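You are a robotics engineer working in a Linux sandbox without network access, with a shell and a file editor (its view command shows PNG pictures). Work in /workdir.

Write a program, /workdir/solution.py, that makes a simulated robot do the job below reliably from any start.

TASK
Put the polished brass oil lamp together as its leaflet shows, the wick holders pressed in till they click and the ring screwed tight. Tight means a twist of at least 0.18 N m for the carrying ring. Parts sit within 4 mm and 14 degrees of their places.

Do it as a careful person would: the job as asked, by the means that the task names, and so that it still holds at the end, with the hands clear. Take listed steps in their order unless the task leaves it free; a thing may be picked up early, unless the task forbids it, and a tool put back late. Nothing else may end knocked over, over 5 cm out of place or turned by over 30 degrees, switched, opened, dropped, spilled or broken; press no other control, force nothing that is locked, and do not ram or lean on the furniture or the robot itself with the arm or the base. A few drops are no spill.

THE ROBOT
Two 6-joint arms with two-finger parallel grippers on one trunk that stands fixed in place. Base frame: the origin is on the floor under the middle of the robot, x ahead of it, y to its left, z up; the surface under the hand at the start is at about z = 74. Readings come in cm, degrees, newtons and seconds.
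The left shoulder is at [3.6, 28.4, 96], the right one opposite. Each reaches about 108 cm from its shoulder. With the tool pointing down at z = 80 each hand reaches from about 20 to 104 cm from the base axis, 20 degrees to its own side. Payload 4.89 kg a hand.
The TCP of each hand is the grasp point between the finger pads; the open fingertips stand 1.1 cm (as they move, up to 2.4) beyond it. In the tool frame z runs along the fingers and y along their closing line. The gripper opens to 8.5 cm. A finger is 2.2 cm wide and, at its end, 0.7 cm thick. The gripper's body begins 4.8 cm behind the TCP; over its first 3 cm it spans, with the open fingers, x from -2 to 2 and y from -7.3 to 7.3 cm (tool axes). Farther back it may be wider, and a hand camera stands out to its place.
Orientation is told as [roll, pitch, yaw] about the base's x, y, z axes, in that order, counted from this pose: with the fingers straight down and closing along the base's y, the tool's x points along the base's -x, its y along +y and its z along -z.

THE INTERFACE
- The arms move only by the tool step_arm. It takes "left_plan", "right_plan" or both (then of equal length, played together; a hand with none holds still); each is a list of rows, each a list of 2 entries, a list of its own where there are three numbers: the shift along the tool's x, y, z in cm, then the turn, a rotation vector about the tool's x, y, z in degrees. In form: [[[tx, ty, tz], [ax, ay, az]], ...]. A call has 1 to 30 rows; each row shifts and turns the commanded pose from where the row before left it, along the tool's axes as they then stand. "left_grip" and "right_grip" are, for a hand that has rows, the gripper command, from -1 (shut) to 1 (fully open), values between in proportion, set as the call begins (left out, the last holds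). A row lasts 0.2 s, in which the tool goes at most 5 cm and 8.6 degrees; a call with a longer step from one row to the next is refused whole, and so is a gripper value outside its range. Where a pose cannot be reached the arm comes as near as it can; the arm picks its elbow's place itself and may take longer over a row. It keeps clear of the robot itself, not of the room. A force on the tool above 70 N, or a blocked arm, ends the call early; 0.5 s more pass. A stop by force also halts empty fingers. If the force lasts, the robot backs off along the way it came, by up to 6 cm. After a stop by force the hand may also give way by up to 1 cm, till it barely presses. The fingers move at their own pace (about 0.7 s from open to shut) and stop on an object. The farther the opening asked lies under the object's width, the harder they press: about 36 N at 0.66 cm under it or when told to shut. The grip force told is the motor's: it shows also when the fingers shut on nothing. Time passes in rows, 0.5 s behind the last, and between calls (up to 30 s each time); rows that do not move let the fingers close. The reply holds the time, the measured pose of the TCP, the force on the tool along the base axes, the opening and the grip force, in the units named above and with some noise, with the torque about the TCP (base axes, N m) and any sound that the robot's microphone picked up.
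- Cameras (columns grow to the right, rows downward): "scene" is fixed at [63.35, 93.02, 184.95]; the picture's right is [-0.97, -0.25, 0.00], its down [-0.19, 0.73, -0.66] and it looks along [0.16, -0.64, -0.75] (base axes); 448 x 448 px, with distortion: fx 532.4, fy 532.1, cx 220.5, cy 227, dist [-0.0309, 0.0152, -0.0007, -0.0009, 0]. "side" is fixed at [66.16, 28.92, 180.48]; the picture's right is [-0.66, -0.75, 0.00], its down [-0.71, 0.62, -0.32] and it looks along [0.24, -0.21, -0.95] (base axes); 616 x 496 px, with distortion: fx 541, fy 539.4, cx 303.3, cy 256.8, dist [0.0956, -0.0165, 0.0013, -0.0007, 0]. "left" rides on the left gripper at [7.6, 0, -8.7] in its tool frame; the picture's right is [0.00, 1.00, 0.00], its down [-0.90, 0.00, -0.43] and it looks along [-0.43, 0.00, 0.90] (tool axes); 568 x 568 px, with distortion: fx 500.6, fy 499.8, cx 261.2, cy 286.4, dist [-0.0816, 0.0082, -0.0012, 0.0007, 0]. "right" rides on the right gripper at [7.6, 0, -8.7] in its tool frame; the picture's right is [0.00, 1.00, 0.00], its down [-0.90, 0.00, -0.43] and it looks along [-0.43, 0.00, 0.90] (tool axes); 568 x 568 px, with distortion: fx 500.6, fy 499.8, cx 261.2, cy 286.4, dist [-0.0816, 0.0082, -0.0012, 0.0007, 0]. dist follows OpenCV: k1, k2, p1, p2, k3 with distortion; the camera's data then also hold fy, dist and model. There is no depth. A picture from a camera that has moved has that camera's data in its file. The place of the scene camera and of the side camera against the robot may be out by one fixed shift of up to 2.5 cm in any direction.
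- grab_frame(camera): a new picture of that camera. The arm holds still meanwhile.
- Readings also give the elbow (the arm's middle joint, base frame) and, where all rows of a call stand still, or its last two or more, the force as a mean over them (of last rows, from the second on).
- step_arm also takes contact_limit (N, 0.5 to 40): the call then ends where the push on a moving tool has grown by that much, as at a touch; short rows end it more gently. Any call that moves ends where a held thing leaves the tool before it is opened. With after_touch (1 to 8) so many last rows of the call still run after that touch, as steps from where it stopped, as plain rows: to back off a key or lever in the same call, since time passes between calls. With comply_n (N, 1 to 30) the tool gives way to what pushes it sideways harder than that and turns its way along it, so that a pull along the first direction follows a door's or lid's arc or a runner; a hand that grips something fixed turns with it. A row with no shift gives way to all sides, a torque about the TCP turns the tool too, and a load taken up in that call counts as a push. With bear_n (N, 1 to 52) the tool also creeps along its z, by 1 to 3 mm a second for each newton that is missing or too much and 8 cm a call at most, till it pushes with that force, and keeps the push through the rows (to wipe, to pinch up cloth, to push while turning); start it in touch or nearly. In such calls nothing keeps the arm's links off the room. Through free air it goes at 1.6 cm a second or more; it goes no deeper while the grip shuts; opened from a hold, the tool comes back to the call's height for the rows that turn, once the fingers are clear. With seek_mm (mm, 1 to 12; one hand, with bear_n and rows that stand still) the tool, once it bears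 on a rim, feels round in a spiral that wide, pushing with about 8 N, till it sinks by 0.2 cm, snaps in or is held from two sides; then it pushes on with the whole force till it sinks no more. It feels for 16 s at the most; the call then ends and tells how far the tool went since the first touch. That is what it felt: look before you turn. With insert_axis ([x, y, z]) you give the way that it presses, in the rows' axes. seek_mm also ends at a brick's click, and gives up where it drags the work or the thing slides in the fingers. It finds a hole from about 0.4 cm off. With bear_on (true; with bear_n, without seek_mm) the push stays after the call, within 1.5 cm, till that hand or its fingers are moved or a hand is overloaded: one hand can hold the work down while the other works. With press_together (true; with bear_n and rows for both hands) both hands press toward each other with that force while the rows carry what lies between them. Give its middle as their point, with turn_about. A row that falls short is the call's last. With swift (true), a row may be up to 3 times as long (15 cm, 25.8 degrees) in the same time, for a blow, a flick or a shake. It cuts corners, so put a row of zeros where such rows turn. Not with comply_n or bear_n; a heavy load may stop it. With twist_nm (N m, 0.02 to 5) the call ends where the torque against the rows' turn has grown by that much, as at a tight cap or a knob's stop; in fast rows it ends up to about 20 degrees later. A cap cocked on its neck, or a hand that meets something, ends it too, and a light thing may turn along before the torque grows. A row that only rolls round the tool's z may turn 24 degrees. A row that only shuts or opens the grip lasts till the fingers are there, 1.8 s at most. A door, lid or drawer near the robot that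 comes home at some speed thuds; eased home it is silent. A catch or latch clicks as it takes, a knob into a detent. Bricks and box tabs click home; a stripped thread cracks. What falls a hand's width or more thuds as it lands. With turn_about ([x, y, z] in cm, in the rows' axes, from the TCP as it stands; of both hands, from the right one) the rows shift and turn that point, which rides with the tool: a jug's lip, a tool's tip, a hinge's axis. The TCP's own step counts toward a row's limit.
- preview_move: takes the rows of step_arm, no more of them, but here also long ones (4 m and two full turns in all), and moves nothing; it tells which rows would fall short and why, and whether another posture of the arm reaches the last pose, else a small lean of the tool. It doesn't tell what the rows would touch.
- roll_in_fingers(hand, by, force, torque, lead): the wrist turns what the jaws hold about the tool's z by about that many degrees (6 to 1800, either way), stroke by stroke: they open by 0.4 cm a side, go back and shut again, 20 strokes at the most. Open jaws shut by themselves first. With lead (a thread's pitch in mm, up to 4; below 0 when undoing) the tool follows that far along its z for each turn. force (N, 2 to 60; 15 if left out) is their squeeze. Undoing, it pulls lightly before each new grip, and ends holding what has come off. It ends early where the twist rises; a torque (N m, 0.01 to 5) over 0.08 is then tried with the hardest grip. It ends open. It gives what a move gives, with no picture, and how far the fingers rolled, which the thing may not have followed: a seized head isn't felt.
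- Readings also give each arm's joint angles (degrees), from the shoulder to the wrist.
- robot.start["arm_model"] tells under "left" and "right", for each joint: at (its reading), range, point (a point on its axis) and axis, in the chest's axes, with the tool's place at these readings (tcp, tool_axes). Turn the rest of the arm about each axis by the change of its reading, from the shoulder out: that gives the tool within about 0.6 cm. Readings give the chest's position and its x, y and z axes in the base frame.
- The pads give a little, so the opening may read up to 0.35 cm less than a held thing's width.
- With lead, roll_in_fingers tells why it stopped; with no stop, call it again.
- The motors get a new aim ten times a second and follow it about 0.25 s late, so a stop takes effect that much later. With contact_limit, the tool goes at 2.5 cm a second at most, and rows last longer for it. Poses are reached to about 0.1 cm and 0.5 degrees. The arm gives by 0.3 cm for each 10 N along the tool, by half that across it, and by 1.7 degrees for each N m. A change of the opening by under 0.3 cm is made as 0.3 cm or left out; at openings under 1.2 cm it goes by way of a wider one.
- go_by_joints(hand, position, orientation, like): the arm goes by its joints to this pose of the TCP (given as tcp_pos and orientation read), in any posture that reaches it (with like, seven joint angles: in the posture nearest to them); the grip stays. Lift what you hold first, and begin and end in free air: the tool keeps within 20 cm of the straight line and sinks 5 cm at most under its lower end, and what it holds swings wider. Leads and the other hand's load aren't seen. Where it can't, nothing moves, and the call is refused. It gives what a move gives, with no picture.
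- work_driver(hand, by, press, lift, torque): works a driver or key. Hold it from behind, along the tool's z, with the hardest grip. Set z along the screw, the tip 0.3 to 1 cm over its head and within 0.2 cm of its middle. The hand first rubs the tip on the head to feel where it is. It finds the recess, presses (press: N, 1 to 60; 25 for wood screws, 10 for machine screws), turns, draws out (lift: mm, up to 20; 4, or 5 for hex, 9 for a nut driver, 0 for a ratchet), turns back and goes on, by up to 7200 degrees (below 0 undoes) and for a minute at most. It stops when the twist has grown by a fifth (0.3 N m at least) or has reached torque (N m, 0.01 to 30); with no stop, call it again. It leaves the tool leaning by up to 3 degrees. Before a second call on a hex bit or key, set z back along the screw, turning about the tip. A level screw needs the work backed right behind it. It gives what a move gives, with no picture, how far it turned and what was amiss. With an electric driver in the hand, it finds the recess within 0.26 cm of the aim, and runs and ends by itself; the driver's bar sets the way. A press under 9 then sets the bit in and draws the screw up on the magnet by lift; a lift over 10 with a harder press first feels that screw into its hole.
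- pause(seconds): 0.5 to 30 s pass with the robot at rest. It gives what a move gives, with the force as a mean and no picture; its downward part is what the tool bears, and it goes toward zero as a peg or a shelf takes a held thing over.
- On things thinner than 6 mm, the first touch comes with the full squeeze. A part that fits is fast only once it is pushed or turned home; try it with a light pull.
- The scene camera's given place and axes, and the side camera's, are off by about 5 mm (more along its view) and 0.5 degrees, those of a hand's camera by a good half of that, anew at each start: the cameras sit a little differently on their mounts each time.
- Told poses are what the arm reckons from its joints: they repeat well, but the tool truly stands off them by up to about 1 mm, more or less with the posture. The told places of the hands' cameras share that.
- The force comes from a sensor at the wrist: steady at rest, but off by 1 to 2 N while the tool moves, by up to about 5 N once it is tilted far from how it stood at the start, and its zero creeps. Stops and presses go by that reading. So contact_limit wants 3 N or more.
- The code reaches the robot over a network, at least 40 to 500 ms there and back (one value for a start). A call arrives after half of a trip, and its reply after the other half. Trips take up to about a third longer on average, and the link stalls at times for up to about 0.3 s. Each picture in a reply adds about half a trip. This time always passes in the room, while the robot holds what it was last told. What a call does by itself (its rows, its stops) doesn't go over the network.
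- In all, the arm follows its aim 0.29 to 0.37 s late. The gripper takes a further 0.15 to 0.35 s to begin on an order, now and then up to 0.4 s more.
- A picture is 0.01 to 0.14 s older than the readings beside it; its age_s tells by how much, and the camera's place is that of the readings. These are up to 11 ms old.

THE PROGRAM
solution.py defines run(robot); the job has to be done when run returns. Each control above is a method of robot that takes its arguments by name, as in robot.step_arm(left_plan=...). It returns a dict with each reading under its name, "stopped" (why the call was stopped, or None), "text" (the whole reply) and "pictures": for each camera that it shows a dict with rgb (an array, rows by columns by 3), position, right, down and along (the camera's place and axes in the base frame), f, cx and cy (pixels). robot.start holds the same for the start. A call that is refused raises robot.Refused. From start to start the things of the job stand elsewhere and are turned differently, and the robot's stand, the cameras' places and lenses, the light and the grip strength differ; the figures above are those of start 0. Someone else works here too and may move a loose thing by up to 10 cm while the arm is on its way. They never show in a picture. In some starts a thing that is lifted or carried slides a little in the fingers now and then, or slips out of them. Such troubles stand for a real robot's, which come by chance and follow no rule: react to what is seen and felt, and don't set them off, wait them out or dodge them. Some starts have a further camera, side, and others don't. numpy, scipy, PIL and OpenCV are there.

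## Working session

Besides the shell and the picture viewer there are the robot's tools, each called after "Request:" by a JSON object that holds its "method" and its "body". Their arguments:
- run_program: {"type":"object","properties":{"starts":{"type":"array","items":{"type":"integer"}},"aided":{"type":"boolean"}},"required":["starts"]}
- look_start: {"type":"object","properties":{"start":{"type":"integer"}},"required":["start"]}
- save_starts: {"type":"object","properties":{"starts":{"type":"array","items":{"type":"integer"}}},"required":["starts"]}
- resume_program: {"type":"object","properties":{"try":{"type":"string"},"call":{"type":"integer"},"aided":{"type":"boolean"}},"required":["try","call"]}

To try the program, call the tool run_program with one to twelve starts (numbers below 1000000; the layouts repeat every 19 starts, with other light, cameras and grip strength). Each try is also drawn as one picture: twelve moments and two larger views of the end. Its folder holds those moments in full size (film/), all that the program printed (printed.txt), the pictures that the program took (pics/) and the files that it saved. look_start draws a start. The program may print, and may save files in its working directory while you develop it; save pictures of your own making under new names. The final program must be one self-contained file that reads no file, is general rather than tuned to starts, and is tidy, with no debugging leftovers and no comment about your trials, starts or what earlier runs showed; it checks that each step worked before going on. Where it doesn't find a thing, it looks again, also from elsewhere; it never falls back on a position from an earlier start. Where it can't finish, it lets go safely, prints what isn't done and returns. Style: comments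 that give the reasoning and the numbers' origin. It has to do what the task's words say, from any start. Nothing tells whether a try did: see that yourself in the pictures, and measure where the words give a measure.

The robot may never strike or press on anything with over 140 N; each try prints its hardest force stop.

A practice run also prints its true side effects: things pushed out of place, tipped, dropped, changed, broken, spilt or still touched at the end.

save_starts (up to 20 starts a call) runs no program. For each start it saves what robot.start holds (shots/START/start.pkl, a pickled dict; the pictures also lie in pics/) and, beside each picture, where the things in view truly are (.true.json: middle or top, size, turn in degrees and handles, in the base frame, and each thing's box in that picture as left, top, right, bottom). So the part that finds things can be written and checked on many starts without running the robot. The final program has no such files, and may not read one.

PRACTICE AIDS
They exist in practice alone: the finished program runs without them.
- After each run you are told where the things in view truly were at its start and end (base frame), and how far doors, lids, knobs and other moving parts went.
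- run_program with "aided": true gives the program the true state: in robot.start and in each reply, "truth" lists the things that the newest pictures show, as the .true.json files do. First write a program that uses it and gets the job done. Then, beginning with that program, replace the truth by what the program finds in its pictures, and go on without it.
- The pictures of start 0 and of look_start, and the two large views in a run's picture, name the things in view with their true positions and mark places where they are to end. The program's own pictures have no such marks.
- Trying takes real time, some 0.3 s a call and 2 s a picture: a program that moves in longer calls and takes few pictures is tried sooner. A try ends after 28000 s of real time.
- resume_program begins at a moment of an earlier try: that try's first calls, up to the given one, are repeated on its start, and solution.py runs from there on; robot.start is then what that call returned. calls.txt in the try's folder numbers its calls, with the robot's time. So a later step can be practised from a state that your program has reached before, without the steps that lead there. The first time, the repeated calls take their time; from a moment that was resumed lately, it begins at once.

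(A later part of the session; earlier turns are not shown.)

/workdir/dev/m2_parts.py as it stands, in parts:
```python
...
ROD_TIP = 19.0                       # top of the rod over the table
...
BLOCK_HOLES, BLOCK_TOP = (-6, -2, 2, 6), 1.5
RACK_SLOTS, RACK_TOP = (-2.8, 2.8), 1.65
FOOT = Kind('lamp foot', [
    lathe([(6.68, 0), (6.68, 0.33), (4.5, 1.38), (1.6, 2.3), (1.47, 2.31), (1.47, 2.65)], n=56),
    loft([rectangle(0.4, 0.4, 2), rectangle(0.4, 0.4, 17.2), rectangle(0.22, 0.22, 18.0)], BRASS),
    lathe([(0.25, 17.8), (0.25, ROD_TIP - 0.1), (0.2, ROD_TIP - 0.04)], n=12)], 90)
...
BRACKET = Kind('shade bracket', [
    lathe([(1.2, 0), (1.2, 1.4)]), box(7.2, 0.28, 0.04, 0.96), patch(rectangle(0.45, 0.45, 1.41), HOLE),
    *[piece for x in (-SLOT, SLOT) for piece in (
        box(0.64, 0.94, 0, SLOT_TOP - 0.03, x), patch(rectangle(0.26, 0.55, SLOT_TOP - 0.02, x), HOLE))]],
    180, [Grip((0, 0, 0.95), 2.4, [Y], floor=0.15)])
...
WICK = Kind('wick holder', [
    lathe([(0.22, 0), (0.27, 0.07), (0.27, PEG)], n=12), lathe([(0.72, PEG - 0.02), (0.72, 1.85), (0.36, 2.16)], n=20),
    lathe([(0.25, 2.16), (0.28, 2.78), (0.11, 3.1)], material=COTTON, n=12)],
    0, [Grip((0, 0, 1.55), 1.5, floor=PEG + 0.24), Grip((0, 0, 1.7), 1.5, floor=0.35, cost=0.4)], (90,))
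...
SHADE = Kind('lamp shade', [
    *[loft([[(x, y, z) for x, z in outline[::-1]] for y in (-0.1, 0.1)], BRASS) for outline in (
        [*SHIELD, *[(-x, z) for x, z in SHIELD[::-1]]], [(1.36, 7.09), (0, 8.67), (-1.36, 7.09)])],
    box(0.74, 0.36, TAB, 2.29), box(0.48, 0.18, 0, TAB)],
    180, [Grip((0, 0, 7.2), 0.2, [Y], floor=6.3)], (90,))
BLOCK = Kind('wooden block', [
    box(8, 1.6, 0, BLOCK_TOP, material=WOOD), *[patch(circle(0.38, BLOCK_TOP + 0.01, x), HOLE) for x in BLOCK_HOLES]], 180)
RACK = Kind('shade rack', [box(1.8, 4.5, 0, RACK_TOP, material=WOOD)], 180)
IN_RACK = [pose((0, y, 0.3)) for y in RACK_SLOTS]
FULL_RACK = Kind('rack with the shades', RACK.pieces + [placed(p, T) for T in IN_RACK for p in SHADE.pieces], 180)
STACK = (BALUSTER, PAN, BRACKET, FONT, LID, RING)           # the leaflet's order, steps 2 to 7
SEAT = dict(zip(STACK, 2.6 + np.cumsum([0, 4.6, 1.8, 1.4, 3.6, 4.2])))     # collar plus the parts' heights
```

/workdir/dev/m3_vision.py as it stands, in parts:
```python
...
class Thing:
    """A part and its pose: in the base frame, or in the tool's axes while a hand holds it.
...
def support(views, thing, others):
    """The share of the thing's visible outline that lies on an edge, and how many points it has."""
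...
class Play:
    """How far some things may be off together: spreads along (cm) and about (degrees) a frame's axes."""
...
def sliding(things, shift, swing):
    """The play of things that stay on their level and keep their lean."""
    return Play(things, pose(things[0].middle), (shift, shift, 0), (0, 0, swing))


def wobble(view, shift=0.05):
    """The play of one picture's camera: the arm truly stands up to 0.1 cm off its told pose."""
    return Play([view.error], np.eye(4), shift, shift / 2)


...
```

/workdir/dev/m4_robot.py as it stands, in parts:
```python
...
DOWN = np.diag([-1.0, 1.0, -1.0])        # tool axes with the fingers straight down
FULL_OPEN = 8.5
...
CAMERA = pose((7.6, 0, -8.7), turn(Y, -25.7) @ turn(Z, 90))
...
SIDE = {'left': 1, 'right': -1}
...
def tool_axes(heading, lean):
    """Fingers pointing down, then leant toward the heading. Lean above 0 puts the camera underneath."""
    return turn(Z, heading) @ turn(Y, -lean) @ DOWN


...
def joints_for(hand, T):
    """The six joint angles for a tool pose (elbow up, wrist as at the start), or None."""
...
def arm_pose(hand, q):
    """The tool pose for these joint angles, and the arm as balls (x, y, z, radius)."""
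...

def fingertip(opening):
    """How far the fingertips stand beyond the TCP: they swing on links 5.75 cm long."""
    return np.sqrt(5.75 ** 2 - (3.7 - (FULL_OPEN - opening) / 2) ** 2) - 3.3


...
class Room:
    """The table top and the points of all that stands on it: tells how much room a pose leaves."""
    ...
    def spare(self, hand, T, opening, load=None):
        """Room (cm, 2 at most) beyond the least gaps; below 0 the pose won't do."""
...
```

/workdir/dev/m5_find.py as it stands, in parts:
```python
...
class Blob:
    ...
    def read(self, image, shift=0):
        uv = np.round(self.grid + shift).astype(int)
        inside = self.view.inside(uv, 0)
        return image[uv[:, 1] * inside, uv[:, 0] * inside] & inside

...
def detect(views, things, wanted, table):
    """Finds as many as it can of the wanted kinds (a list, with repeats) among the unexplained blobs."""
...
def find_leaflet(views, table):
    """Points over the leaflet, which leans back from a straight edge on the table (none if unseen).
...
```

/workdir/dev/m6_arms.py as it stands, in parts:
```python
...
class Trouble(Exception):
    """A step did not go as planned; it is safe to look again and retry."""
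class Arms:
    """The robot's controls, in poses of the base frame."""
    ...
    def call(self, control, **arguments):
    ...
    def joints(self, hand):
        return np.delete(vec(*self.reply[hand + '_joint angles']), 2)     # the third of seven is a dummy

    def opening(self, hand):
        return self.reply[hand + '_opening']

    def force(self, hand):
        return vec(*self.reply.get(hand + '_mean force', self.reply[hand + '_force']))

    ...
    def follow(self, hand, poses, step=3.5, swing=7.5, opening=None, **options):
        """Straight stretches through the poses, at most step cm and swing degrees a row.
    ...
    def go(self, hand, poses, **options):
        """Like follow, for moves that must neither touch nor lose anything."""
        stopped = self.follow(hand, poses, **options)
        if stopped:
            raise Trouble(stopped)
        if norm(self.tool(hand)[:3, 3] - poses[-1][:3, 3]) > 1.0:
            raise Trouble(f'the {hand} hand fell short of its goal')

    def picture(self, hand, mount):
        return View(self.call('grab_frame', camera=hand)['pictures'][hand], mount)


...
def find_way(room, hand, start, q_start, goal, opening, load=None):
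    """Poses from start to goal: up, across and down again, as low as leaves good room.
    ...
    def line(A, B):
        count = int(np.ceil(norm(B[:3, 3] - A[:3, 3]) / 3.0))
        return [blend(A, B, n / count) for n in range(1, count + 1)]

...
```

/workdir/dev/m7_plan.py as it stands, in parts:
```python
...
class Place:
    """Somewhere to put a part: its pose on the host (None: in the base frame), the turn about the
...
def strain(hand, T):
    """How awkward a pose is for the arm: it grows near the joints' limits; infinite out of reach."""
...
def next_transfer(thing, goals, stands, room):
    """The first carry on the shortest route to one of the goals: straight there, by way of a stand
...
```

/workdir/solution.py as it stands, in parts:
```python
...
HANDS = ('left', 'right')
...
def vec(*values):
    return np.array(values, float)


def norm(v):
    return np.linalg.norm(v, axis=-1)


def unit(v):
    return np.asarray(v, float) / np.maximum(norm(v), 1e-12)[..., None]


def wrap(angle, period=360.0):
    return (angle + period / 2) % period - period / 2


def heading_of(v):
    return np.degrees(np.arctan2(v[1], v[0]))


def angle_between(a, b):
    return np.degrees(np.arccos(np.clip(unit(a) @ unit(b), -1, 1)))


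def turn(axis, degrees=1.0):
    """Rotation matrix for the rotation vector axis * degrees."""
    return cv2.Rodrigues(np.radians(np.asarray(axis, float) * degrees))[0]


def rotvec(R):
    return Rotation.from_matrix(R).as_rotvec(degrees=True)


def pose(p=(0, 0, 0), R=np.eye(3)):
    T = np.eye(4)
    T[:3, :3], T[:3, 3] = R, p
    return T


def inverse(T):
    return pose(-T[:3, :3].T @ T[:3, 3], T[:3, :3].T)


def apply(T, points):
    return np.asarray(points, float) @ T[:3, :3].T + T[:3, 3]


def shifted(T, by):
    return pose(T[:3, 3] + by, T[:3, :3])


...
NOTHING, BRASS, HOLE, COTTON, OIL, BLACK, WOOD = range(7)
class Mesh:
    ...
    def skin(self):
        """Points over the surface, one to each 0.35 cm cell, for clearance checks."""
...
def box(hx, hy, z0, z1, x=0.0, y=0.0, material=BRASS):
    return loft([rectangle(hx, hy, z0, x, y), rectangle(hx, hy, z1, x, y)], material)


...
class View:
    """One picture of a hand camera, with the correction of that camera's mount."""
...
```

```bash
cd /workdir/dev; python3 - <<'E'
s=open('m2_parts.py').read()
s=s.replace('''for x in BLOCK_HOLES]], 180)''','''for x in BLOCK_HOLES],
    *[box(1, 1, 0, 0.4, x, material=NOTHING) for x in (-9, 9)]], 180)         # with its steel lugs''')
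s=s.replace("[box(1.8, 4.5, 0, RACK_TOP, material=WOOD)], 180)","[\n    box(1.8, 4.5, 0, RACK_TOP, material=WOOD), *[box(1, 1, 0, 0.4, 0, y, NOTHING) for y in (-5.5, 5.5)]], 180)")
open('m2_parts.py','w').write(s)
s=open('m6_arms.py').read()
s=s.replace('''    def picture(self, hand, mount):
        return View(self.call('grab_frame', camera=hand)['pictures'][hand], mount)
''','''    def settle(self, hand, goal, within=0.05):
        """Brings the tool close to a pose in free air. The joints stick on tiny steps, so each
        correction is a hop that comes down from the same side."""
        for _ in range(4):
            error = inverse(goal) @ self.tool(hand)
            if norm((goal[:3, :3] @ error[:3, 3])[:2]) < within and norm(error[:3, 3]) < 0.25 \\
                    and norm(rotvec(error[:3, :3])) < 0.6:
                break
            self.go(hand, [shifted(goal, vec(-0.25, 0.35, 0.5)), goal], step=0.35)

    def picture(self, hand, mount):
        return View(self.call('grab_frame', camera=hand)['pictures'][hand], hand, mount,
                    {h: self.tool(h) for h in HANDS}, {h: self.opening(h) for h in HANDS})
''')
open('m6_arms.py','w').write(s)
s=open('m4_robot.py').read()
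s=s.replace('''def fingertip(opening):''','''def shell(hand, q, margin):
    """Points this far outside an arm and its gripper, to keep the other arm off it."""
    T, balls = arm_pose(hand, q)
    gripper = vec((0, 0, -12, 6), (8, 0, -10, 2.5), (0, 4, -5, 4), (0, -4, -5, 4), (0, 0, 0.5, 4))
    balls = np.vstack([balls, np.c_[apply(T, gripper[:, :3]), gripper[:, 3]]])
    rays = unit(np.random.default_rng(0).normal(size=(120, 3)))
    return (balls[:, None, :3] + rays * (balls[:, None, 3:] + margin)).reshape(-1, 3)


def fingertip(opening):''')
open('m4_robot.py','w').write(s)
E
cat > m8_bench.py <<'E'
# ------------------------------------------------------------------ the bench: knowing and moving

PARTS = [FOOT, *STACK, WICK, WICK, WICK, WICK]
OTHER = {'left': 'right', 'right': 'left'}
PARK = {hand: pose((48, 52 * SIDE[hand], 106), DOWN) for hand in HANDS}      # off the table's near corners


def aimed(point, heading, dip, away):
    """The tool pose whose camera looks at the point along this heading, dipping by so much, from so far."""
    R = tool_axes(heading, 90 - dip - 25.7)
    return pose(point - R @ apply(CAMERA, away * Z), R)


class Bench:
    """What is known of the table, and the moves and looks that keep it up to date."""

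    def __init__(self, robot):
        self.arms = Arms(robot)
        self.mounts = {hand: Thing() for hand in HANDS}
        self.table = 74.0                      # as the task tells it; the survey refines it
        self.things, self.lamp, self.leaflet = [], [], np.zeros((0, 3))

    def all(self, kind):
        return [thing for thing in self.things if thing.kind is kind]

    def held(self, hand):
        return next((thing for thing in self.things if thing.hand == hand), None)

    def room(self, without=(), more=()):
        return Room(self.table, np.vstack([np.zeros((1, 3)), self.leaflet, *more] + [
            apply(t.T, t.kind.mesh.skin) for t in self.things if not t.hand and t not in without]))

    def look(self, hand):
        return self.arms.picture(hand, self.mounts[hand])

    def move(self, hand, goal, opening=None, down=0.0):
        """Takes a hand to a pose by a free way. The other arm makes room if it is in the way of
        that pose or of the one so far down from it."""
        arms, other, load = self.arms, OTHER[hand], self.held(hand)
        points = apply(load.T, load.kind.mesh.skin[::3]) if load else None
        width = round(max(arms.opening(hand), opening or 0), 1)

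        def way():
            around = shell(other, arms.joints(other), 2.0)
            if min(Room(0, around).spare(hand, T, width, points) for T in (goal, shifted(goal, -down * Z))) < 1:
                raise Trouble(f'the {hand} hand has no room')
            return find_way(self.room(more=[around]), hand, arms.tool(hand), arms.joints(hand), goal, width, points)

        try:
            poses = way()
        except Trouble:
            if goal is PARK[hand]:
                raise
            self.move(other, PARK[other])
            poses = way()
        arms.go(hand, poses, opening=opening)

    def watch(self, point, worker, down):
        """A picture of the point from the idle hand, across the line of sight of the worker's own
        camera, which tells depth poorly. None if that hand finds no place."""
        arms, hand, tool = self.arms, OTHER[worker], self.arms.tool(worker)
        postures = [arms.joints(worker), joints_for(worker, shifted(tool, -down * Z))]
        room = self.room(more=[shell(worker, q, 4.0) for q in postures if q is not None])
        own = heading_of(point - apply(tool, CAMERA[:3, 3]))
        now = arms.tool(hand)

        def cost(T):
            local = apply(inverse(T @ CAMERA), point)
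            sight = T[:3, :3] @ CAMERA[:3, :3] @ unit(local)
            return (abs(abs(wrap(heading_of(sight) - own, 180)) - 70) / 40 + norm(local) / 40 - sight[2]
                    + strain(hand, T) + max(angle_between(local, Z) - 14, 0) - 0.4 * (T is now))

        options = [now] + [aimed(point, heading, dip, away) for heading in range(-150, 151, 15)
                           for dip in (15, 25, 40) for away in (30, 38, 46)]
        for T in sorted(options, key=cost)[:40]:
            if cost(T) < 6 and room.spare(hand, T, FULL_OPEN) > 1.5:
                if T is not now:
                    try:
                        poses = find_way(room, hand, now, arms.joints(hand), T, FULL_OPEN)
                    except Trouble:
                        continue
                    arms.go(hand, poses, opening=FULL_OPEN)
                return self.look(hand)
        return None

    def survey(self):
        """Finds everything, and the errors of both cameras' mounts, from pictures taken high over the table."""
        views = []
        high = Room(self.table + 20, np.zeros((1, 3)))        # nothing that is unknown yet stands higher

        def visit(hand, T):
            while joints_for(hand, T) is None:
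                T = shifted(T, -X)
            arms = self.arms
            arms.go(hand, find_way(high, hand, arms.tool(hand), arms.joints(hand), T, FULL_OPEN), opening=FULL_OPEN)

        for hand, ys in (('left', (12, 33, 54)), ('right', (2, -17, -36))):
            visit(OTHER[hand], PARK[OTHER[hand]])
            stops = [pose((x, y, self.table + 30), DOWN) for x, row in ((58, ys), (80, ys[::-1])) for y in row]
            # Views from three sides tell a shifted mount from shifted things.
            for heading, dip in ((-70, 39), (60, 39), (0, 84)):
                T = aimed(vec(78, 18 * SIDE[hand], self.table + 1), heading, dip, 38)
                stops.append(shifted(T, max(self.table + 27 - T[2, 3], 0) * Z))
            for T in stops:
                visit(hand, T)
                views.append(self.look(hand))
        wanted = PARTS + [BLOCK, FULL_RACK]
        large = detect(views, [], [kind for kind in wanted if kind.mesh.radius > 4], self.table)
        plays = [Play([mount], np.eye(4), 0.3, 0.3) for mount in self.mounts.values()]
        plays += [wobble(view) for view in views] + [sliding([thing], 1, 10) for thing in large]
        fit(views, large, plays, (14, 9, 5, 3))
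        small = detect(views, large, [kind for kind in wanted if kind.mesh.radius <= 4], self.table)
        level = Play(large + small, np.eye(4), (0, 0, 0.1), 0)
        fit(views, large + small, plays + [sliding([thing], 1, 10) for thing in small] + [level], (4, 2, 2))
        self.table += level.frame[2, 3]
        self.leaflet = find_leaflet(views, self.table)
        self.things = large + small
        for rack in self.all(FULL_RACK):
            rack.kind = RACK
            self.things += [Thing(SHADE, rack.T @ T) for T in IN_RACK]
        self.lamp = self.all(FOOT)

    # -------------------------------------------------------------- taking and putting

    def in_hand_play(self, thing, grip, scale=1.0):
        """The pads fix a part along their closing line; it can slide between them and swing about that line."""
        axis = thing.T[:3, 2]
        across = unit(np.cross(Y, axis))
        frame = pose(apply(thing.T, grip.point), np.c_[across, np.cross(axis, across), axis])
        spin = 0 if not thing.kind.spin else 0.7 if len(grip.lines) == 1 and thing.kind is not BRACKET else 2.0
        return Play([thing], frame, (0.12 * scale, 0.04, 0.12 * scale), (0.7, 2.5 * scale, spin))

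    def take(self, thing, plan):
        """Looks at the part from close by, grips it and lifts it."""
        arms, hand, grip = self.arms, plan.hand, plan.grip
        self.move(hand, shifted(thing.T @ inverse(plan.held), RISE * Z), plan.opening, RISE)
        view, before = self.look(hand), thing.middle
        fit([view], self.things, [sliding([thing], 0.3, 3 if thing.kind.spin or thing.T[2, 2] < 0.9 else 0)], (10, 5, 3, 2))
        share, count = support([view], thing, self.things)
        print('  seen', thing.kind.name, thing.middle - before, round(share, 2), count)
        if share < 0.6:
            raise Trouble(f'the {thing.kind.name} is not where it was')
        tool = thing.T @ inverse(plan.held)
        stopped = arms.follow(hand, [shifted(tool, (RISE - 1) * Z), shifted(tool, 0.8 * Z)], step=1.5, contact_limit=6)
        arms.settle(hand, shifted(tool, 0.8 * Z), 0.08)
        stopped = stopped or arms.follow(hand, [tool], step=0.2, contact_limit=5)
        print('  down', stopped, (arms.tool(hand) - tool)[:3, 3])
        width = arms.grip(hand, 0)
        print('  width', width, grip.width, arms.force(hand))
        if not grip.width - 0.5 < width < grip.width + 0.3:
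            raise Trouble(f'the fingers missed the {thing.kind.name}')
        held = inverse(arms.tool(hand)) @ thing.T
        thing.T, thing.hand = shifted(held, -apply(held, grip.point)[1] * Y), hand
        arms.go(hand, [shifted(arms.tool(hand), RISE * Z)], step=1.2)
        view, before = self.look(hand), thing.T
        fit([view], self.things, [self.in_hand_play(thing, grip)], (12, 6, 3, 2))
        change = inverse(before) @ thing.T
        print('  held', apply(change, grip.point) - grip.point, rotvec(change[:3, :3]), support([view], thing, self.things))

    def line_up(self, thing, plan, height):
        """Brings the held part over its place, at this height over its seat, by both hands' cameras."""
        arms, hand, place = self.arms, plan.hand, plan.place

        def goal():
            return shifted(place.pose(plan.angle), height * Z) @ inverse(thing.T)

        self.move(hand, shifted(goal(), 1.0 * Z), down=height + 1)
        arms.go(hand, [goal()], step=0.5)
        for _ in range(3):
            before = goal()
            side = place.host and self.watch(place.pose()[:3, 3] + place.depth * Z, hand, height)
            views = [self.look(hand)] + ([side] if side else [])
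            plays = [self.in_hand_play(thing, plan.grip)] + [wobble(view, 0.15) for view in views[1:]]
            if place.host in self.lamp:
                plays.append(Play(self.lamp, self.lamp[0].T, (0.15, 0.15, 0.04), (0.1, 0.1, 1.5)))
                plays += [sliding([part], 0.03, 2 if part.kind.spin else 0) for part in self.lamp[1:] if part is place.host]
            elif place.host:
                plays.append(Play([place.host], pose(place.pose()[:3, 3]), (0.15, 0.15, 0.04), (0, 0, 0.2)))
            fit(views, self.things, plays, (8, 4, 2, 2))
            print('  lined', (goal() - before)[:3, 3], rotvec(goal()[:3, :3] @ before[:3, :3].T), [p.used.round(1) for p in plays],
                  [np.round(support([v], t, self.things), 2) for v in views for t in (thing, place.host) if t])
            arms.settle(hand, goal())
            print('  settled', (arms.tool(hand) - goal())[:3, 3])
            if norm((goal() - before)[:3, 3]) < 0.3:
                break

    def let_go(self, thing, plan, rise):
        arms, hand = self.arms, plan.hand
        thing.T, thing.hand = arms.tool(hand) @ thing.T, None
        arms.grip(hand, plan.opening)
        arms.go(hand, [shifted(arms.tool(hand), rise * Z)], step=2)

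    def put(self, thing, plan):
        arms, hand, place = self.arms, plan.hand, plan.place
        self.line_up(thing, plan, place.depth + 0.6)
        seat = place.pose(plan.angle) @ inverse(thing.T)
        for left, step in ((place.depth - 2.6, 0.15), (0.7, 0.5), (-0.4, 0.12)):
            if left > 0.5 or left < 0:
                stopped = arms.follow(hand, [shifted(seat, left * Z)], step=step, contact_limit=6)
                print('  lower', stopped, (arms.tool(hand) - seat)[:3, 3], arms.force(hand))
                if stopped:
                    break
        self.let_go(thing, plan, max(place.depth + 1.5, 3))
        thing.T = place.pose(plan.angle)


E
cat > e3.py <<'E'
def run(robot):
    b=Bench(robot); DBG.attach(b)
    b.survey(); DBG.save('survey')
    for t in b.things: print(t.kind.name,t.middle)
    foot=b.lamp[0]
    for k in STACK[:5]:
        t=b.all(k)[0]
        goals=[Place(foot,pose((0,0,SEAT[k])),k.spin,ROD_TIP-SEAT[k])]
        plan=next_transfer(t,goals,[],b.room([t]))
        print(k.name,plan.hand,DBG.desc(t.T@inverse(plan.held)),DBG.desc(plan.place.pose(plan.angle)@inverse(plan.held)),plan.cost)
        b.take(t,plan); b.put(t,plan); b.lamp.append(t); DBG.save(k.name)
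E
cat > dbg.py <<'E'
import pickle, os, time as _t
np.set_printoptions(precision=2,suppress=True,linewidth=220,legacy='1.25')
class DBG:
    n=0; looks=[]
    @staticmethod
    def desc(T):
        h=heading_of(T[:3,1])-90; z=turn(Z,-h)@T[:3,2]
        return f'h{wrap(h):.0f} l{np.degrees(np.arctan2(z[0],-z[2])):.0f}'
    @staticmethod
    def state(b):
        return dict(things=[(t.kind.name,t.T,t.hand,{k:v for k,v in vars(t).items() if k in('done','grip_no')}) for t in b.things],lamp=[b.things.index(t) for t in b.lamp],mounts={h:m.T for h,m in b.mounts.items()},table=b.table,call=DBG.n)
    @staticmethod
    def save(name):
        pickle.dump(dict(DBG.state(DBG.b),leaflet=DBG.b.leaflet),open(f'state_{DBG.n}.pkl','wb')); print(f'== state {name} at call {DBG.n}')
    @staticmethod
    def load(b,st):
        KN={k.name:k for k in (FOOT,*STACK,WICK,SHADE,BLOCK,RACK)}
        b.things=[]
        for name,T,hand,extra in st['things']:
            t=Thing(KN[name],np.array(T)); t.hand=hand; vars(t).update(extra); b.things.append(t)
        b.lamp=[b.things[i] for i in st['lamp']]; b.table=st['table']; b.leaflet=np.array(st['leaflet']); DBG.n=st['call']
        for h in HANDS: b.mounts[h].T=np.array(st['mounts'][h])
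    @staticmethod
    def attach(b):
        DBG.b=b; DBG.n=0; DBG.looks=[]; call=b.arms.call; look=b.look; log=open('log.txt','w')
        def call2(control,**a):
            r=call(control,**a); DBG.n+=1
            if control!='grab_frame':
                h='left' if 'left_plan' in a or a.get('hand')=='left' else 'right'
                extra=[l for l in r['text'].splitlines() if not l.startswith(('left_','right_','time','chest'))]
                print(DBG.n,r['time'],control[:4],h,len(a.get(h+'_plan',[])),{k:(round(v,2) if isinstance(v,float) else v) for k,v in a.items() if not k.endswith('plan')},r[h+'_tcp_pos'],DBG.desc(b.arms.tool(h)),'F',r.get(h+'_mean force',r[h+'_force']),r[h+'_moment'],r[h+'_opening'],r[h+'_grasp_force'],r['stopped'] or '',extra or '',file=log,flush=True)
            else: print(DBG.n,'picture',a['camera'],file=log,flush=True)
            return r
        def look2(hand):
            if DBG.looks: DBG.looks[-1]['after']=DBG.state(b)
            v=look(hand)
            DBG.looks.append(dict(DBG.state(b),hand=hand,tools=v.tools,openings={h:b.arms.opening(h) for h in HANDS}))
            pickle.dump(DBG.looks,open('looks.pkl','wb'))
            return v
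        b.arms.call=call2; b.look=look2
        import builtins
        def p2(*a,**k):
            builtins.print(*a,**k)
            if 'file' not in k: builtins.print('#',*a,file=log,flush=True)
        globals()['print']=p2


E
cat > mk.sh <<'E'
#!/bin/bash
# mk.sh extra.py [state.pkl] : debugging build
cd /workdir/dev; cat m[0-9]_*.py dbg.py > ../solution.py
if [ -n "$2" ]; then python3 -c "
import pickle,base64,zlib
print('STATE=pickle.loads(__import__(\"zlib\").decompress(__import__(\"base64\").b64decode(%r)))'%base64.b64encode(zlib.compress(open('$2','rb').read())))" >> ../solution.py; else echo 'STATE=None' >> ../solution.py; fi
cat $1 >> ../solution.py; python3 -m py_compile ../solution.py
E
chmod +x mk.sh; ./mk.sh e3.py
```

```text
(no output)
```

Request:
{"method": "run_program", "body": {"starts": [1]}}

```text
start 1: the program ran to its end; ended at 301 s after 140 calls; force stops 0; side effects: none; picture: runs/008_start1/film.png
truly, at the start (base frame, cm): baluster middle [73.5, 24.7, 76.3], turned -8.0 degrees; drip pan middle [89.0, 21.4, 74.9], turned 1.0 degrees; shade bracket middle [85.4, 36.3, 74.7], turned -161.0 degrees; oil font middle [65.3, -0.4, 75.8], turned 92.0 degrees; font lid middle [65.0, 23.9, 76.1], turned -167.0 degrees; lamp shade middle [85.0, -29.2, 78.6], turned -90.0 degrees; lamp shade middle [85.0, -34.8, 78.6], turned -90.0 degrees; wick holder middle [80.1, -5.0, 74.7], turned 43.0 degrees; wick holder middle [62.0, -22.2, 74.7], turned 87.0 degrees; wick holder middle [73.7, -7.0, 74.7], turned -65.0 degrees; wick holder middle [92.2, -19.5, 74.7], turned 153.0 degrees; carrying ring middle [82.5, -11.8, 74.9], turned -108.0 degrees; lamp foot middle [81.0, 5.0, 83.5], turned -90.0 degrees
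truly, at the end (base frame, cm): baluster middle [81.1, 4.9, 78.9], turned -20.0 degrees; drip pan middle [81.1, 4.9, 82.1], turned -12.0 degrees; shade bracket middle [81.1, 4.9, 83.7], turned -178.0 degrees; oil font middle [81.0, 4.9, 86.2], turned 92.0 degrees; font lid middle [80.9, 4.9, 90.1], turned -178.0 degrees; lamp shade middle [85.0, -29.2, 78.6], turned -90.0 degrees; lamp shade middle [85.0, -34.8, 78.6], turned -90.0 degrees; wick holder middle [80.1, -5.0, 74.7], turned 43.0 degrees; wick holder middle [62.0, -22.2, 74.7], turned 87.0 degrees; wick holder middle [73.7, -7.0, 74.7], turned -65.0 degrees; wick holder middle [92.2, -19.5, 74.7], turned 153.0 degrees; carrying ring middle [82.5, -11.8, 74.9], turned -108.0 degrees; lamp foot middle [81.0, 5.0, 83.5], turned -90.0 degrees; oil lamp leaflet middle [111.7, 11.9, 87.3], turned -104.0 degrees
 0.02]
  width 2.47 2.4 [ 0.4   0.41 -0.92]
  held [-0.02  0.05  0.1 ] [-0.34  0.11  0.  ] (0.9423076923076923, 468)
  lined [-0.02 -0.03  0.03] [-0.    0.08 -0.02] [array([-0.1, -0.1, -0.4, -0.1, -0.1,  0. ]), array([ 0. ,  0.9,  0.4, -0.2,  0.1,  0. ]), array([-0.1, -0.3, -0.4, -0.4, -0.5,  0. ])] [array([  0.9, 341. ]), array([1., 7.]), array([  0.96, 191.  ]), array([  0.98, 139.  ])]
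  settled [-0.05 -0.    0.01]
  lower None [-0.05  0.07  7.3 ] [ 0.5  0.8 -2.2]
  lower None [-0.04 -0.01  0.81] [-0.4  4.7 -0.1]
  lower stopped in row 11 (left hand): the force on the tool changed by as much as was asked; the commanded pose now lies on the row's line, as far along as the tool got [-0.02 -0.    0.06] [ 0.6  1.3 -0.9]
== state shade bracket at call 99
oil font right h2 l28 h2 l28 1.08630798278016
  seen oil font [-0.05  0.01  0.  ] 0.85 845
  down None [-0.03  0.03  0.07]
  width 5.81 5.8 [-1.24 -1.33  1.04]
  held [-0.09  0.01  0.06] [-0.14  0.09 -0.1 ] (0.802439024390244, 820)
  lined [-0.11 -0.1  -0.  ] [-0.21 -0.03 -0.42] [array([0.3, 0.1, 0.1, 0.2, 0. , 0.2]), array([-0.8,  0.2, -0.4, -0. , -0.3,  0. ]), array([-0.5, -0.8,  0.3, -0.6, -0. ,  0. ])] [array([  0.73, 895.  ]), array([ 0.7, 53. ]), array([  0.82, 224.  ]), array([  1., 126.])]
  settled [0.02 0.01 0.03]
  lower None [-0.02  0.04  6.01] [-2.  -0.9 -1.3]
  lower None [0.   0.01 0.69] [-1.1  3.1  0. ]
  lower stopped in row 10 (right hand): the force on the tool changed by as much as was asked; the commanded pose now lies on the row's line, as far along as the tool got [-0.01  0.02  0.06] [-2.   0.  -1.1]
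== state oil font at call 119
font lid left h-2 l0 h-13 l0 0.40600105253284097
  seen font lid [0.02 0.   0.  ] 0.88 184
  down None [-0.02  0.03 -0.03]
  width 2.76 2.8 [ 0.12 -1.01  0.77]
  held [ 0.09  0.04 -0.05] [-0.13 -2.93  0.  ] (0.7534883720930232, 215)
  lined [ 0.15  0.08 -0.07] [-0.22 -0.16 -0.08] [array([-0.5,  0.2,  0.7,  0.3,  0.1,  0. ]), array([ 0.2,  0.9,  0.9, -0.3,  0.1,  0.1]), array([ 0.4,  0.7,  0.2,  0.3,  1.1, -0.1])] [array([  0.74, 177.  ]), array([ 0.86, 56.  ]), array([ 0.76, 68.  ]), array([  0.98, 101.  ])]
  settled [0.04 0.03 0.01]
  lower None [0.08 0.   2.31] [-0.2 -0.4 -0.1]
  lower None [0.05 0.05 0.73] [-0.2 -0.5 -0.5]
  lower stopped in row 10 (left hand): the force on the tool changed by as much as was asked; the commanded pose now lies on the row's line, as far along as the tool got [-0.02 -0.06  0.01] [ 0.3 -0.1 -1.2]
== state font lid at call 140
```

```bash
cd /workdir/runs/008_start1; ls; sed -n '41,125p' log.txt | cut -c1-260
```

```text
calls.txt
film
film.png
log.txt
looks.pkl
pics
printed.txt
solution.py
state_119.pkl
state_140.pkl
state_38.pkl
state_60.pkl
state_81.pkl
state_99.pkl
# oil font [65.32 -0.37 75.85]
# shade bracket [85.5  36.33 74.74]
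# lamp foot [81.08  4.98 83.52]
# wooden block [ 67.99 -19.08  74.79]
# shade rack [ 85.02 -32.12  74.86]
# font lid [65.   23.94 76.15]
# baluster [73.54 24.72 76.35]
# wick holder [80.18 -5.06 74.76]
# wick holder [73.75 -7.06 74.76]
# carrying ring [ 82.58 -11.82  74.94]
# wick holder [ 61.97 -22.25  74.76]
# wick holder [ 92.28 -19.59  74.76]
# lamp shade [ 85.03 -34.92  78.67]
# lamp shade [ 85.02 -29.32  78.67]
# baluster right h30 l44 h20 l44 0.8574296037746987
39 76.3 step right 20 {'right_grip': 0.33} [72.88, 24.34, 82.28] h30 l44 F [-1.4, 0.7, 1.1] [-0.2, -0.1, -0.06] 5.64 0.1  ["right joints allow a turn about the tool's z of: [170.0, -180.0]"]
40 picture right
#   seen baluster [-0.18 -0.17  0.  ] 0.95 228
41 79.2 step right 4 {'contact_limit': 6} [72.63, 24.17, 77.94] h30 l44 F [-1.6, 0.6, 2.0] [-0.23, -0.04, -0.08] 5.64 0.2  ["right joints allow a turn about the tool's z of: [170.0, -180.0]"]
42 81.0 step right 5 {'contact_limit': 5} [72.66, 24.13, 77.06] h30 l44 F [-1.2, 0.4, 1.5] [-0.19, -0.06, -0.05] 5.64 0.0  ["right joints allow a turn about the tool's z of: [170.0, -180.0]"]
#   down None [ 0.03 -0.01 -0.01]
43 82.6 step right 1 {'right_grip': -1.0} [72.65, 24.14, 77.05] h30 l44 F [-1.18, 0.19, 1.65] [-0.19, -0.02, -0.02] 3.43 48.8  ["right joints allow a turn about the tool's z of: [170.0, -180.0]"]
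44 83.7 step right 1 {} [72.65, 24.14, 77.05] h30 l44 F [-1.19, 0.14, 1.73] [-0.21, -0.07, -0.04] 3.43 48.9  ["right joints allow a turn about the tool's z of: [170.0, -180.0]"]
#   width 3.43 3.45 [-1.19  0.14  1.73]
45 85.5 step right 5 {} [72.64, 24.11, 81.99] h30 l44 F [-1.3, 0.3, -0.5] [-0.17, -0.06, -0.05] 3.43 48.6  ["right joints allow a turn about the tool's z of: [170.0, -180.0]"]
46 picture right
#   held [ 0.02  0.06 -0.03] [-0.71  0.79  0.  ] (0.7627906976744186, 215)
47 89.6 step right 15 {} [80.25, 4.63, 97.69] h20 l45 F [-1.8, 0.2, -0.1] [-0.16, -0.07, 0.0] 3.43 49.0  ["right joints allow a turn about the tool's z of: [170.0, -170.0]"]
48 91.1 step right 3 {} [80.32, 4.65, 96.66] h20 l45 F [-1.2, 0.1, 0.4] [-0.18, 0.05, 0.0] 3.43 49.0  ["right joints allow a turn about the tool's z of: [170.0, -170.0]"]
49 94.7 step left 14 {'left_grip': 1.0} [68.97, 17.34, 101.1] h-44 l49 F [0.0, 3.0, -2.5] [-0.47, -0.22, -0.26] 8.52 0.0  ["left joints allow a turn about the tool's z of: [140.0, -210.0]"]
50 picture left
51 picture right
#   lined [-0.17 -0.05  0.02] [-0.29  0.44 -1.6 ] [array([-0.1, -0.9, -0.1,  0.1, -0.2,  0. ]), array([-1.2, -0.3, -0.2,  0.2, -0.3,  0.1]), array([-1.1, -0.7, -0.1, -0.3, -0.3, -1.1])] [array([  0.79, 231.  ]), array([  0.92, 188.  ]), array([ 0.78, 37.  ]), 
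52 97.1 step right 5 {} [80.03, 4.62, 96.67] h18 l44 F [-1.0, 0.6, -0.8] [-0.17, -0.04, -0.02] 3.43 49.1  ["right joints allow a turn about the tool's z of: [170.0, -180.0]"]
53 98.7 step right 4 {} [80.16, 4.55, 96.65] h18 l44 F [-1.3, 0.2, -0.8] [-0.13, -0.06, 0.01] 3.43 48.7  ["right joints allow a turn about the tool's z of: [170.0, -180.0]"]
54 100.5 step right 5 {} [80.06, 4.62, 96.69] h18 l44 F [-1.6, -0.2, -1.0] [-0.08, -0.12, 0.02] 3.43 49.2  ["right joints allow a turn about the tool's z of: [170.0, -180.0]"]
55 102.2 step right 4 {} [80.11, 4.49, 96.65] h18 l45 F [-1.2, -0.2, -0.7] [-0.11, -0.04, 0.04] 3.43 48.9  ["right joints allow a turn about the tool's z of: [170.0, -180.0]"]
#   settled [ 0.01 -0.09 -0.02]
56 107.4 step right 22 {'contact_limit': 6} [80.07, 4.55, 93.51] h18 l45 F [-1.2, 0.4, -0.3] [-0.12, 0.05, 0.04] 3.43 48.8  ["right joints allow a turn about the tool's z of: [170.0, -180.0]"]
#   lower None [-0.03 -0.03 13.84] [-1.2  0.4 -0.3]
57 113.7 step right 27 {'contact_limit': 6} [80.12, 4.57, 80.34] h18 l44 F [-2.1, 0.3, -0.7] [-0.09, -0.08, 0.03] 3.43 49.1  ["right joints allow a turn about the tool's z of: [170.0, -180.0]"]
#   lower None [ 0.02 -0.01  0.67] [-2.1  0.3 -0.7]
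58 116.4 step right 9 {'contact_limit': 6} [80.14, 4.56, 79.64] h19 l44 F [-0.9, 0.7, 1.9] [-0.17, 0.0, 0.01] 3.43 49.1 stopped in row 9 (right hand): the force on the tool changed by as much as was asked; the commanded pose now lies on the row's line, as far 
#   lower stopped in row 9 (right hand): the force on the tool changed by as much as was asked; the commanded pose now lies on the row's line, as far along as the tool got [ 0.04 -0.02 -0.03] [-0.9  0.7  1.9]
59 118.0 step right 1 {'right_grip': 0.33} [80.14, 4.56, 79.64] h19 l44 F [-1.04, 0.6, 1.57] [-0.19, 0.0, -0.02] 5.64 0.0  ["right joints allow a turn about the tool's z of: [170.0, -180.0]"]
60 120.6 step right 9 {} [80.17, 4.55, 97.55] h19 l44 F [-1.0, 0.1, 1.3] [-0.12, -0.06, 0.02] 5.64 0.1  ["right joints allow a turn about the tool's z of: [170.0, -180.0]"]
# == state baluster at call 60
# drip pan left h1 l32 h-12 l32 1.0522751086308606
61 128.4 step left 22 {'left_grip': 0.06} [88.39, 21.42, 82.21] h1 l32 F [1.1, 1.0, -1.7] [-0.06, 0.03, -0.09] 4.51 0.1  ["left joints allow a turn about the tool's z of: [180.0, -170.0]"]
62 picture left
#   seen drip pan [-0.09  0.04  0.  ] 1.0 354
63 131.2 step left 4 {'contact_limit': 6} [88.38, 21.51, 78.07] h1 l32 F [0.9, 0.8, -1.9] [-0.07, 0.01, -0.08] 4.51 0.1  ["left joints allow a turn about the tool's z of: [180.0, -170.0]"]
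64 133.0 step left 5 {'contact_limit': 5} [88.34, 21.47, 77.21] h1 l32 F [1.0, 1.0, -2.0] [-0.08, -0.01, -0.08] 4.51 0.2  ["left joints allow a turn about the tool's z of: [180.0, -170.0]"]
#   down None [-0.03 -0.01 -0.03]
65 134.8 step left 1 {'left_grip': -1.0} [88.34, 21.45, 77.21] h1 l32 F [0.73, 1.03, -1.74] [-0.12, 0.02, -0.1] 2.4 49.0  ["left joints allow a turn about the tool's z of: [180.0, -170.0]"]
66 135.8 step left 1 {} [88.33, 21.46, 77.21] h1 l32 F [0.68, 1.18, -1.57] [-0.24, -0.02, -0.14] 2.4 49.1  ["left joints allow a turn about the tool's z of: [180.0, -170.0]"]
#   width 2.4 2.3 [ 0.68  1.18 -1.57]
67 137.7 step left 5 {} [88.34, 21.44, 82.22] h1 l32 F [0.6, 1.2, -5.0] [-0.11, -0.09, -0.12] 2.4 48.0  ["left joints allow a turn about the tool's z of: [180.0, -170.0]"]
68 picture left
#   held [0.05 0.05 0.03] [ 0.05  0.1  -0.  ] (0.9804469273743017, 358)
69 144.0 step right 26 {} [47.97, -52.0, 105.97] h0 l0 F [-0.3, -0.8, -0.2] [0.12, -0.02, 0.0] 5.64 0.1  ["right joints allow a turn about the tool's z of: [200.0, -140.0]"]
70 147.5 step left 13 {} [80.26, 4.95, 97.82] h-12 l32 F [0.8, 1.2, -4.5] [-0.15, -0.02, -0.11] 2.4 48.6  ["left joints allow a turn about the tool's z of: [180.0, -170.0]"]
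71 149.0 step left 3 {} [80.2, 5.04, 96.79] h-11 l32 F [0.8, 1.9, -4.4] [-0.22, -0.04, -0.16] 2.4 48.9  ["left joints allow a turn about the tool's z of: [180.0, -170.0]"]
72 153.0 step right 16 {'right_grip': 1.0} [72.22, -10.29, 100.88] h60 l49 F [-0.1, 1.4, 1.8] [-0.33, 0.03, -0.1] 8.52 0.1  ["right joints allow a turn about the tool's z of: [220.0, -130.0]"]
73 picture right
74 picture left
#   lined [0.19 0.13 0.02] [ 0.11  0.13 -1.18] [array([-0.1,  0.1, -0.2, -0.1, -0.1,  0. ]), array([-0.1,  0.5,  0.8, -0.7, -0. , -0.1]), array([ 1.2,  0.7,  0.1, -0.3, -0.3, -0.8])] [array([  0.99, 349.  ]), array([  0.97, 146.  ]), array([  0.71, 126.  ]), a
75 155.3 step left 4 {} [80.38, 5.03, 96.81] h-13 l32 F [-0.1, 1.3, -4.9] [-0.18, -0.17, -0.12] 2.4 48.9  ["left joints allow a turn about the tool's z of: [180.0, -170.0]"]
76 156.9 step left 4 {} [80.4, 5.07, 96.77] h-13 l32 F [0.6, 1.7, -4.2] [-0.2, -0.04, -0.15] 2.4 49.1  ["left joints allow a turn about the tool's z of: [180.0, -170.0]"]
#   settled [ 0.01 -0.02 -0.03]
77 162.1 step left 22 {'contact_limit': 6} [80.29, 5.12, 93.64] h-13 l32 F [0.2, 1.2, -4.3] [-0.15, -0.09, -0.11] 2.4 48.5  ["left joints allow a turn about the tool's z of: [180.0, -170.0]"]
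#   lower None [-0.1   0.03  9.24] [ 0.2  1.2 -4.3]
78 166.6 step left 18 {'contact_limit': 6} [80.35, 5.17, 84.98] h-13 l32 F [0.7, 1.4, -4.8] [-0.17, -0.07, -0.12] 2.4 48.9  ["left joints allow a turn about the tool's z of: [180.0, -170.0]"]
#   lower None [-0.04  0.08  0.58] [ 0.7  1.4 -4.8]
79 169.1 step left 9 {'contact_limit': 6} [80.4, 5.06, 84.43] h-13 l32 F [1.0, 1.5, -1.3] [-0.22, -0.03, -0.14] 2.4 48.8 stopped in row 9 (left hand): the force on the tool changed by as much as was asked; the commanded pose now lies on the row's line, as far 
#   lower stopped in row 9 (left hand): the force on the tool changed by as much as was asked; the commanded pose now lies on the row's line, as far along as the tool got [ 0.01 -0.03  0.03] [ 1.   1.5 -1.3]
80 170.7 step left 1 {'left_grip': 0.06} [80.4, 5.07, 84.42] h-13 l32 F [0.65, 1.51, -1.93] [-0.23, -0.02, -0.16] 4.51 0.1  ["left joints allow a turn about the tool's z of: [180.0, -170.0]"]
81 172.9 step left 7 {} [80.33, 4.99, 97.66] h-13 l32 F [0.7, 1.9, -2.6] [-0.24, -0.09, -0.19] 4.51 0.1  ["left joints allow a turn about the tool's z of: [180.0, -170.0]"]
# == state drip pan at call 81
# shade bracket left h19 l28 h2 l28 1.380157763792712
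82 177.0 step left 15 {'left_grip': 0.08} [84.91, 36.2, 81.95] h19 l28 F [1.1, 0.2, -1.0] [0.03, 0.09, 0.0] 4.51 0.0  ["left joints allow a turn about the tool's z of: [190.0, -160.0]"]
83 picture left
#   seen shade bracket [-0.06 -0.03  0.  ] 0.99 280
84 179.8 step left 4 {'contact_limit': 6} [84.81, 36.07, 77.61] h19 l28 F [0.7, 0.0, -1.7] [0.06, 0.02, 0.0] 4.51 0.1  ["left joints allow a turn about the tool's z of: [190.0, -160.0]"]
85 181.5 step left 4 {'contact_limit': 5} [84.85, 36.16, 76.86] h19 l28 F [0.8, 0.3, -1.2] [0.03, 0.04, -0.01] 4.51 0.1  ["left joints allow a turn about the tool's z of: [190.0, -160.0]"]
```

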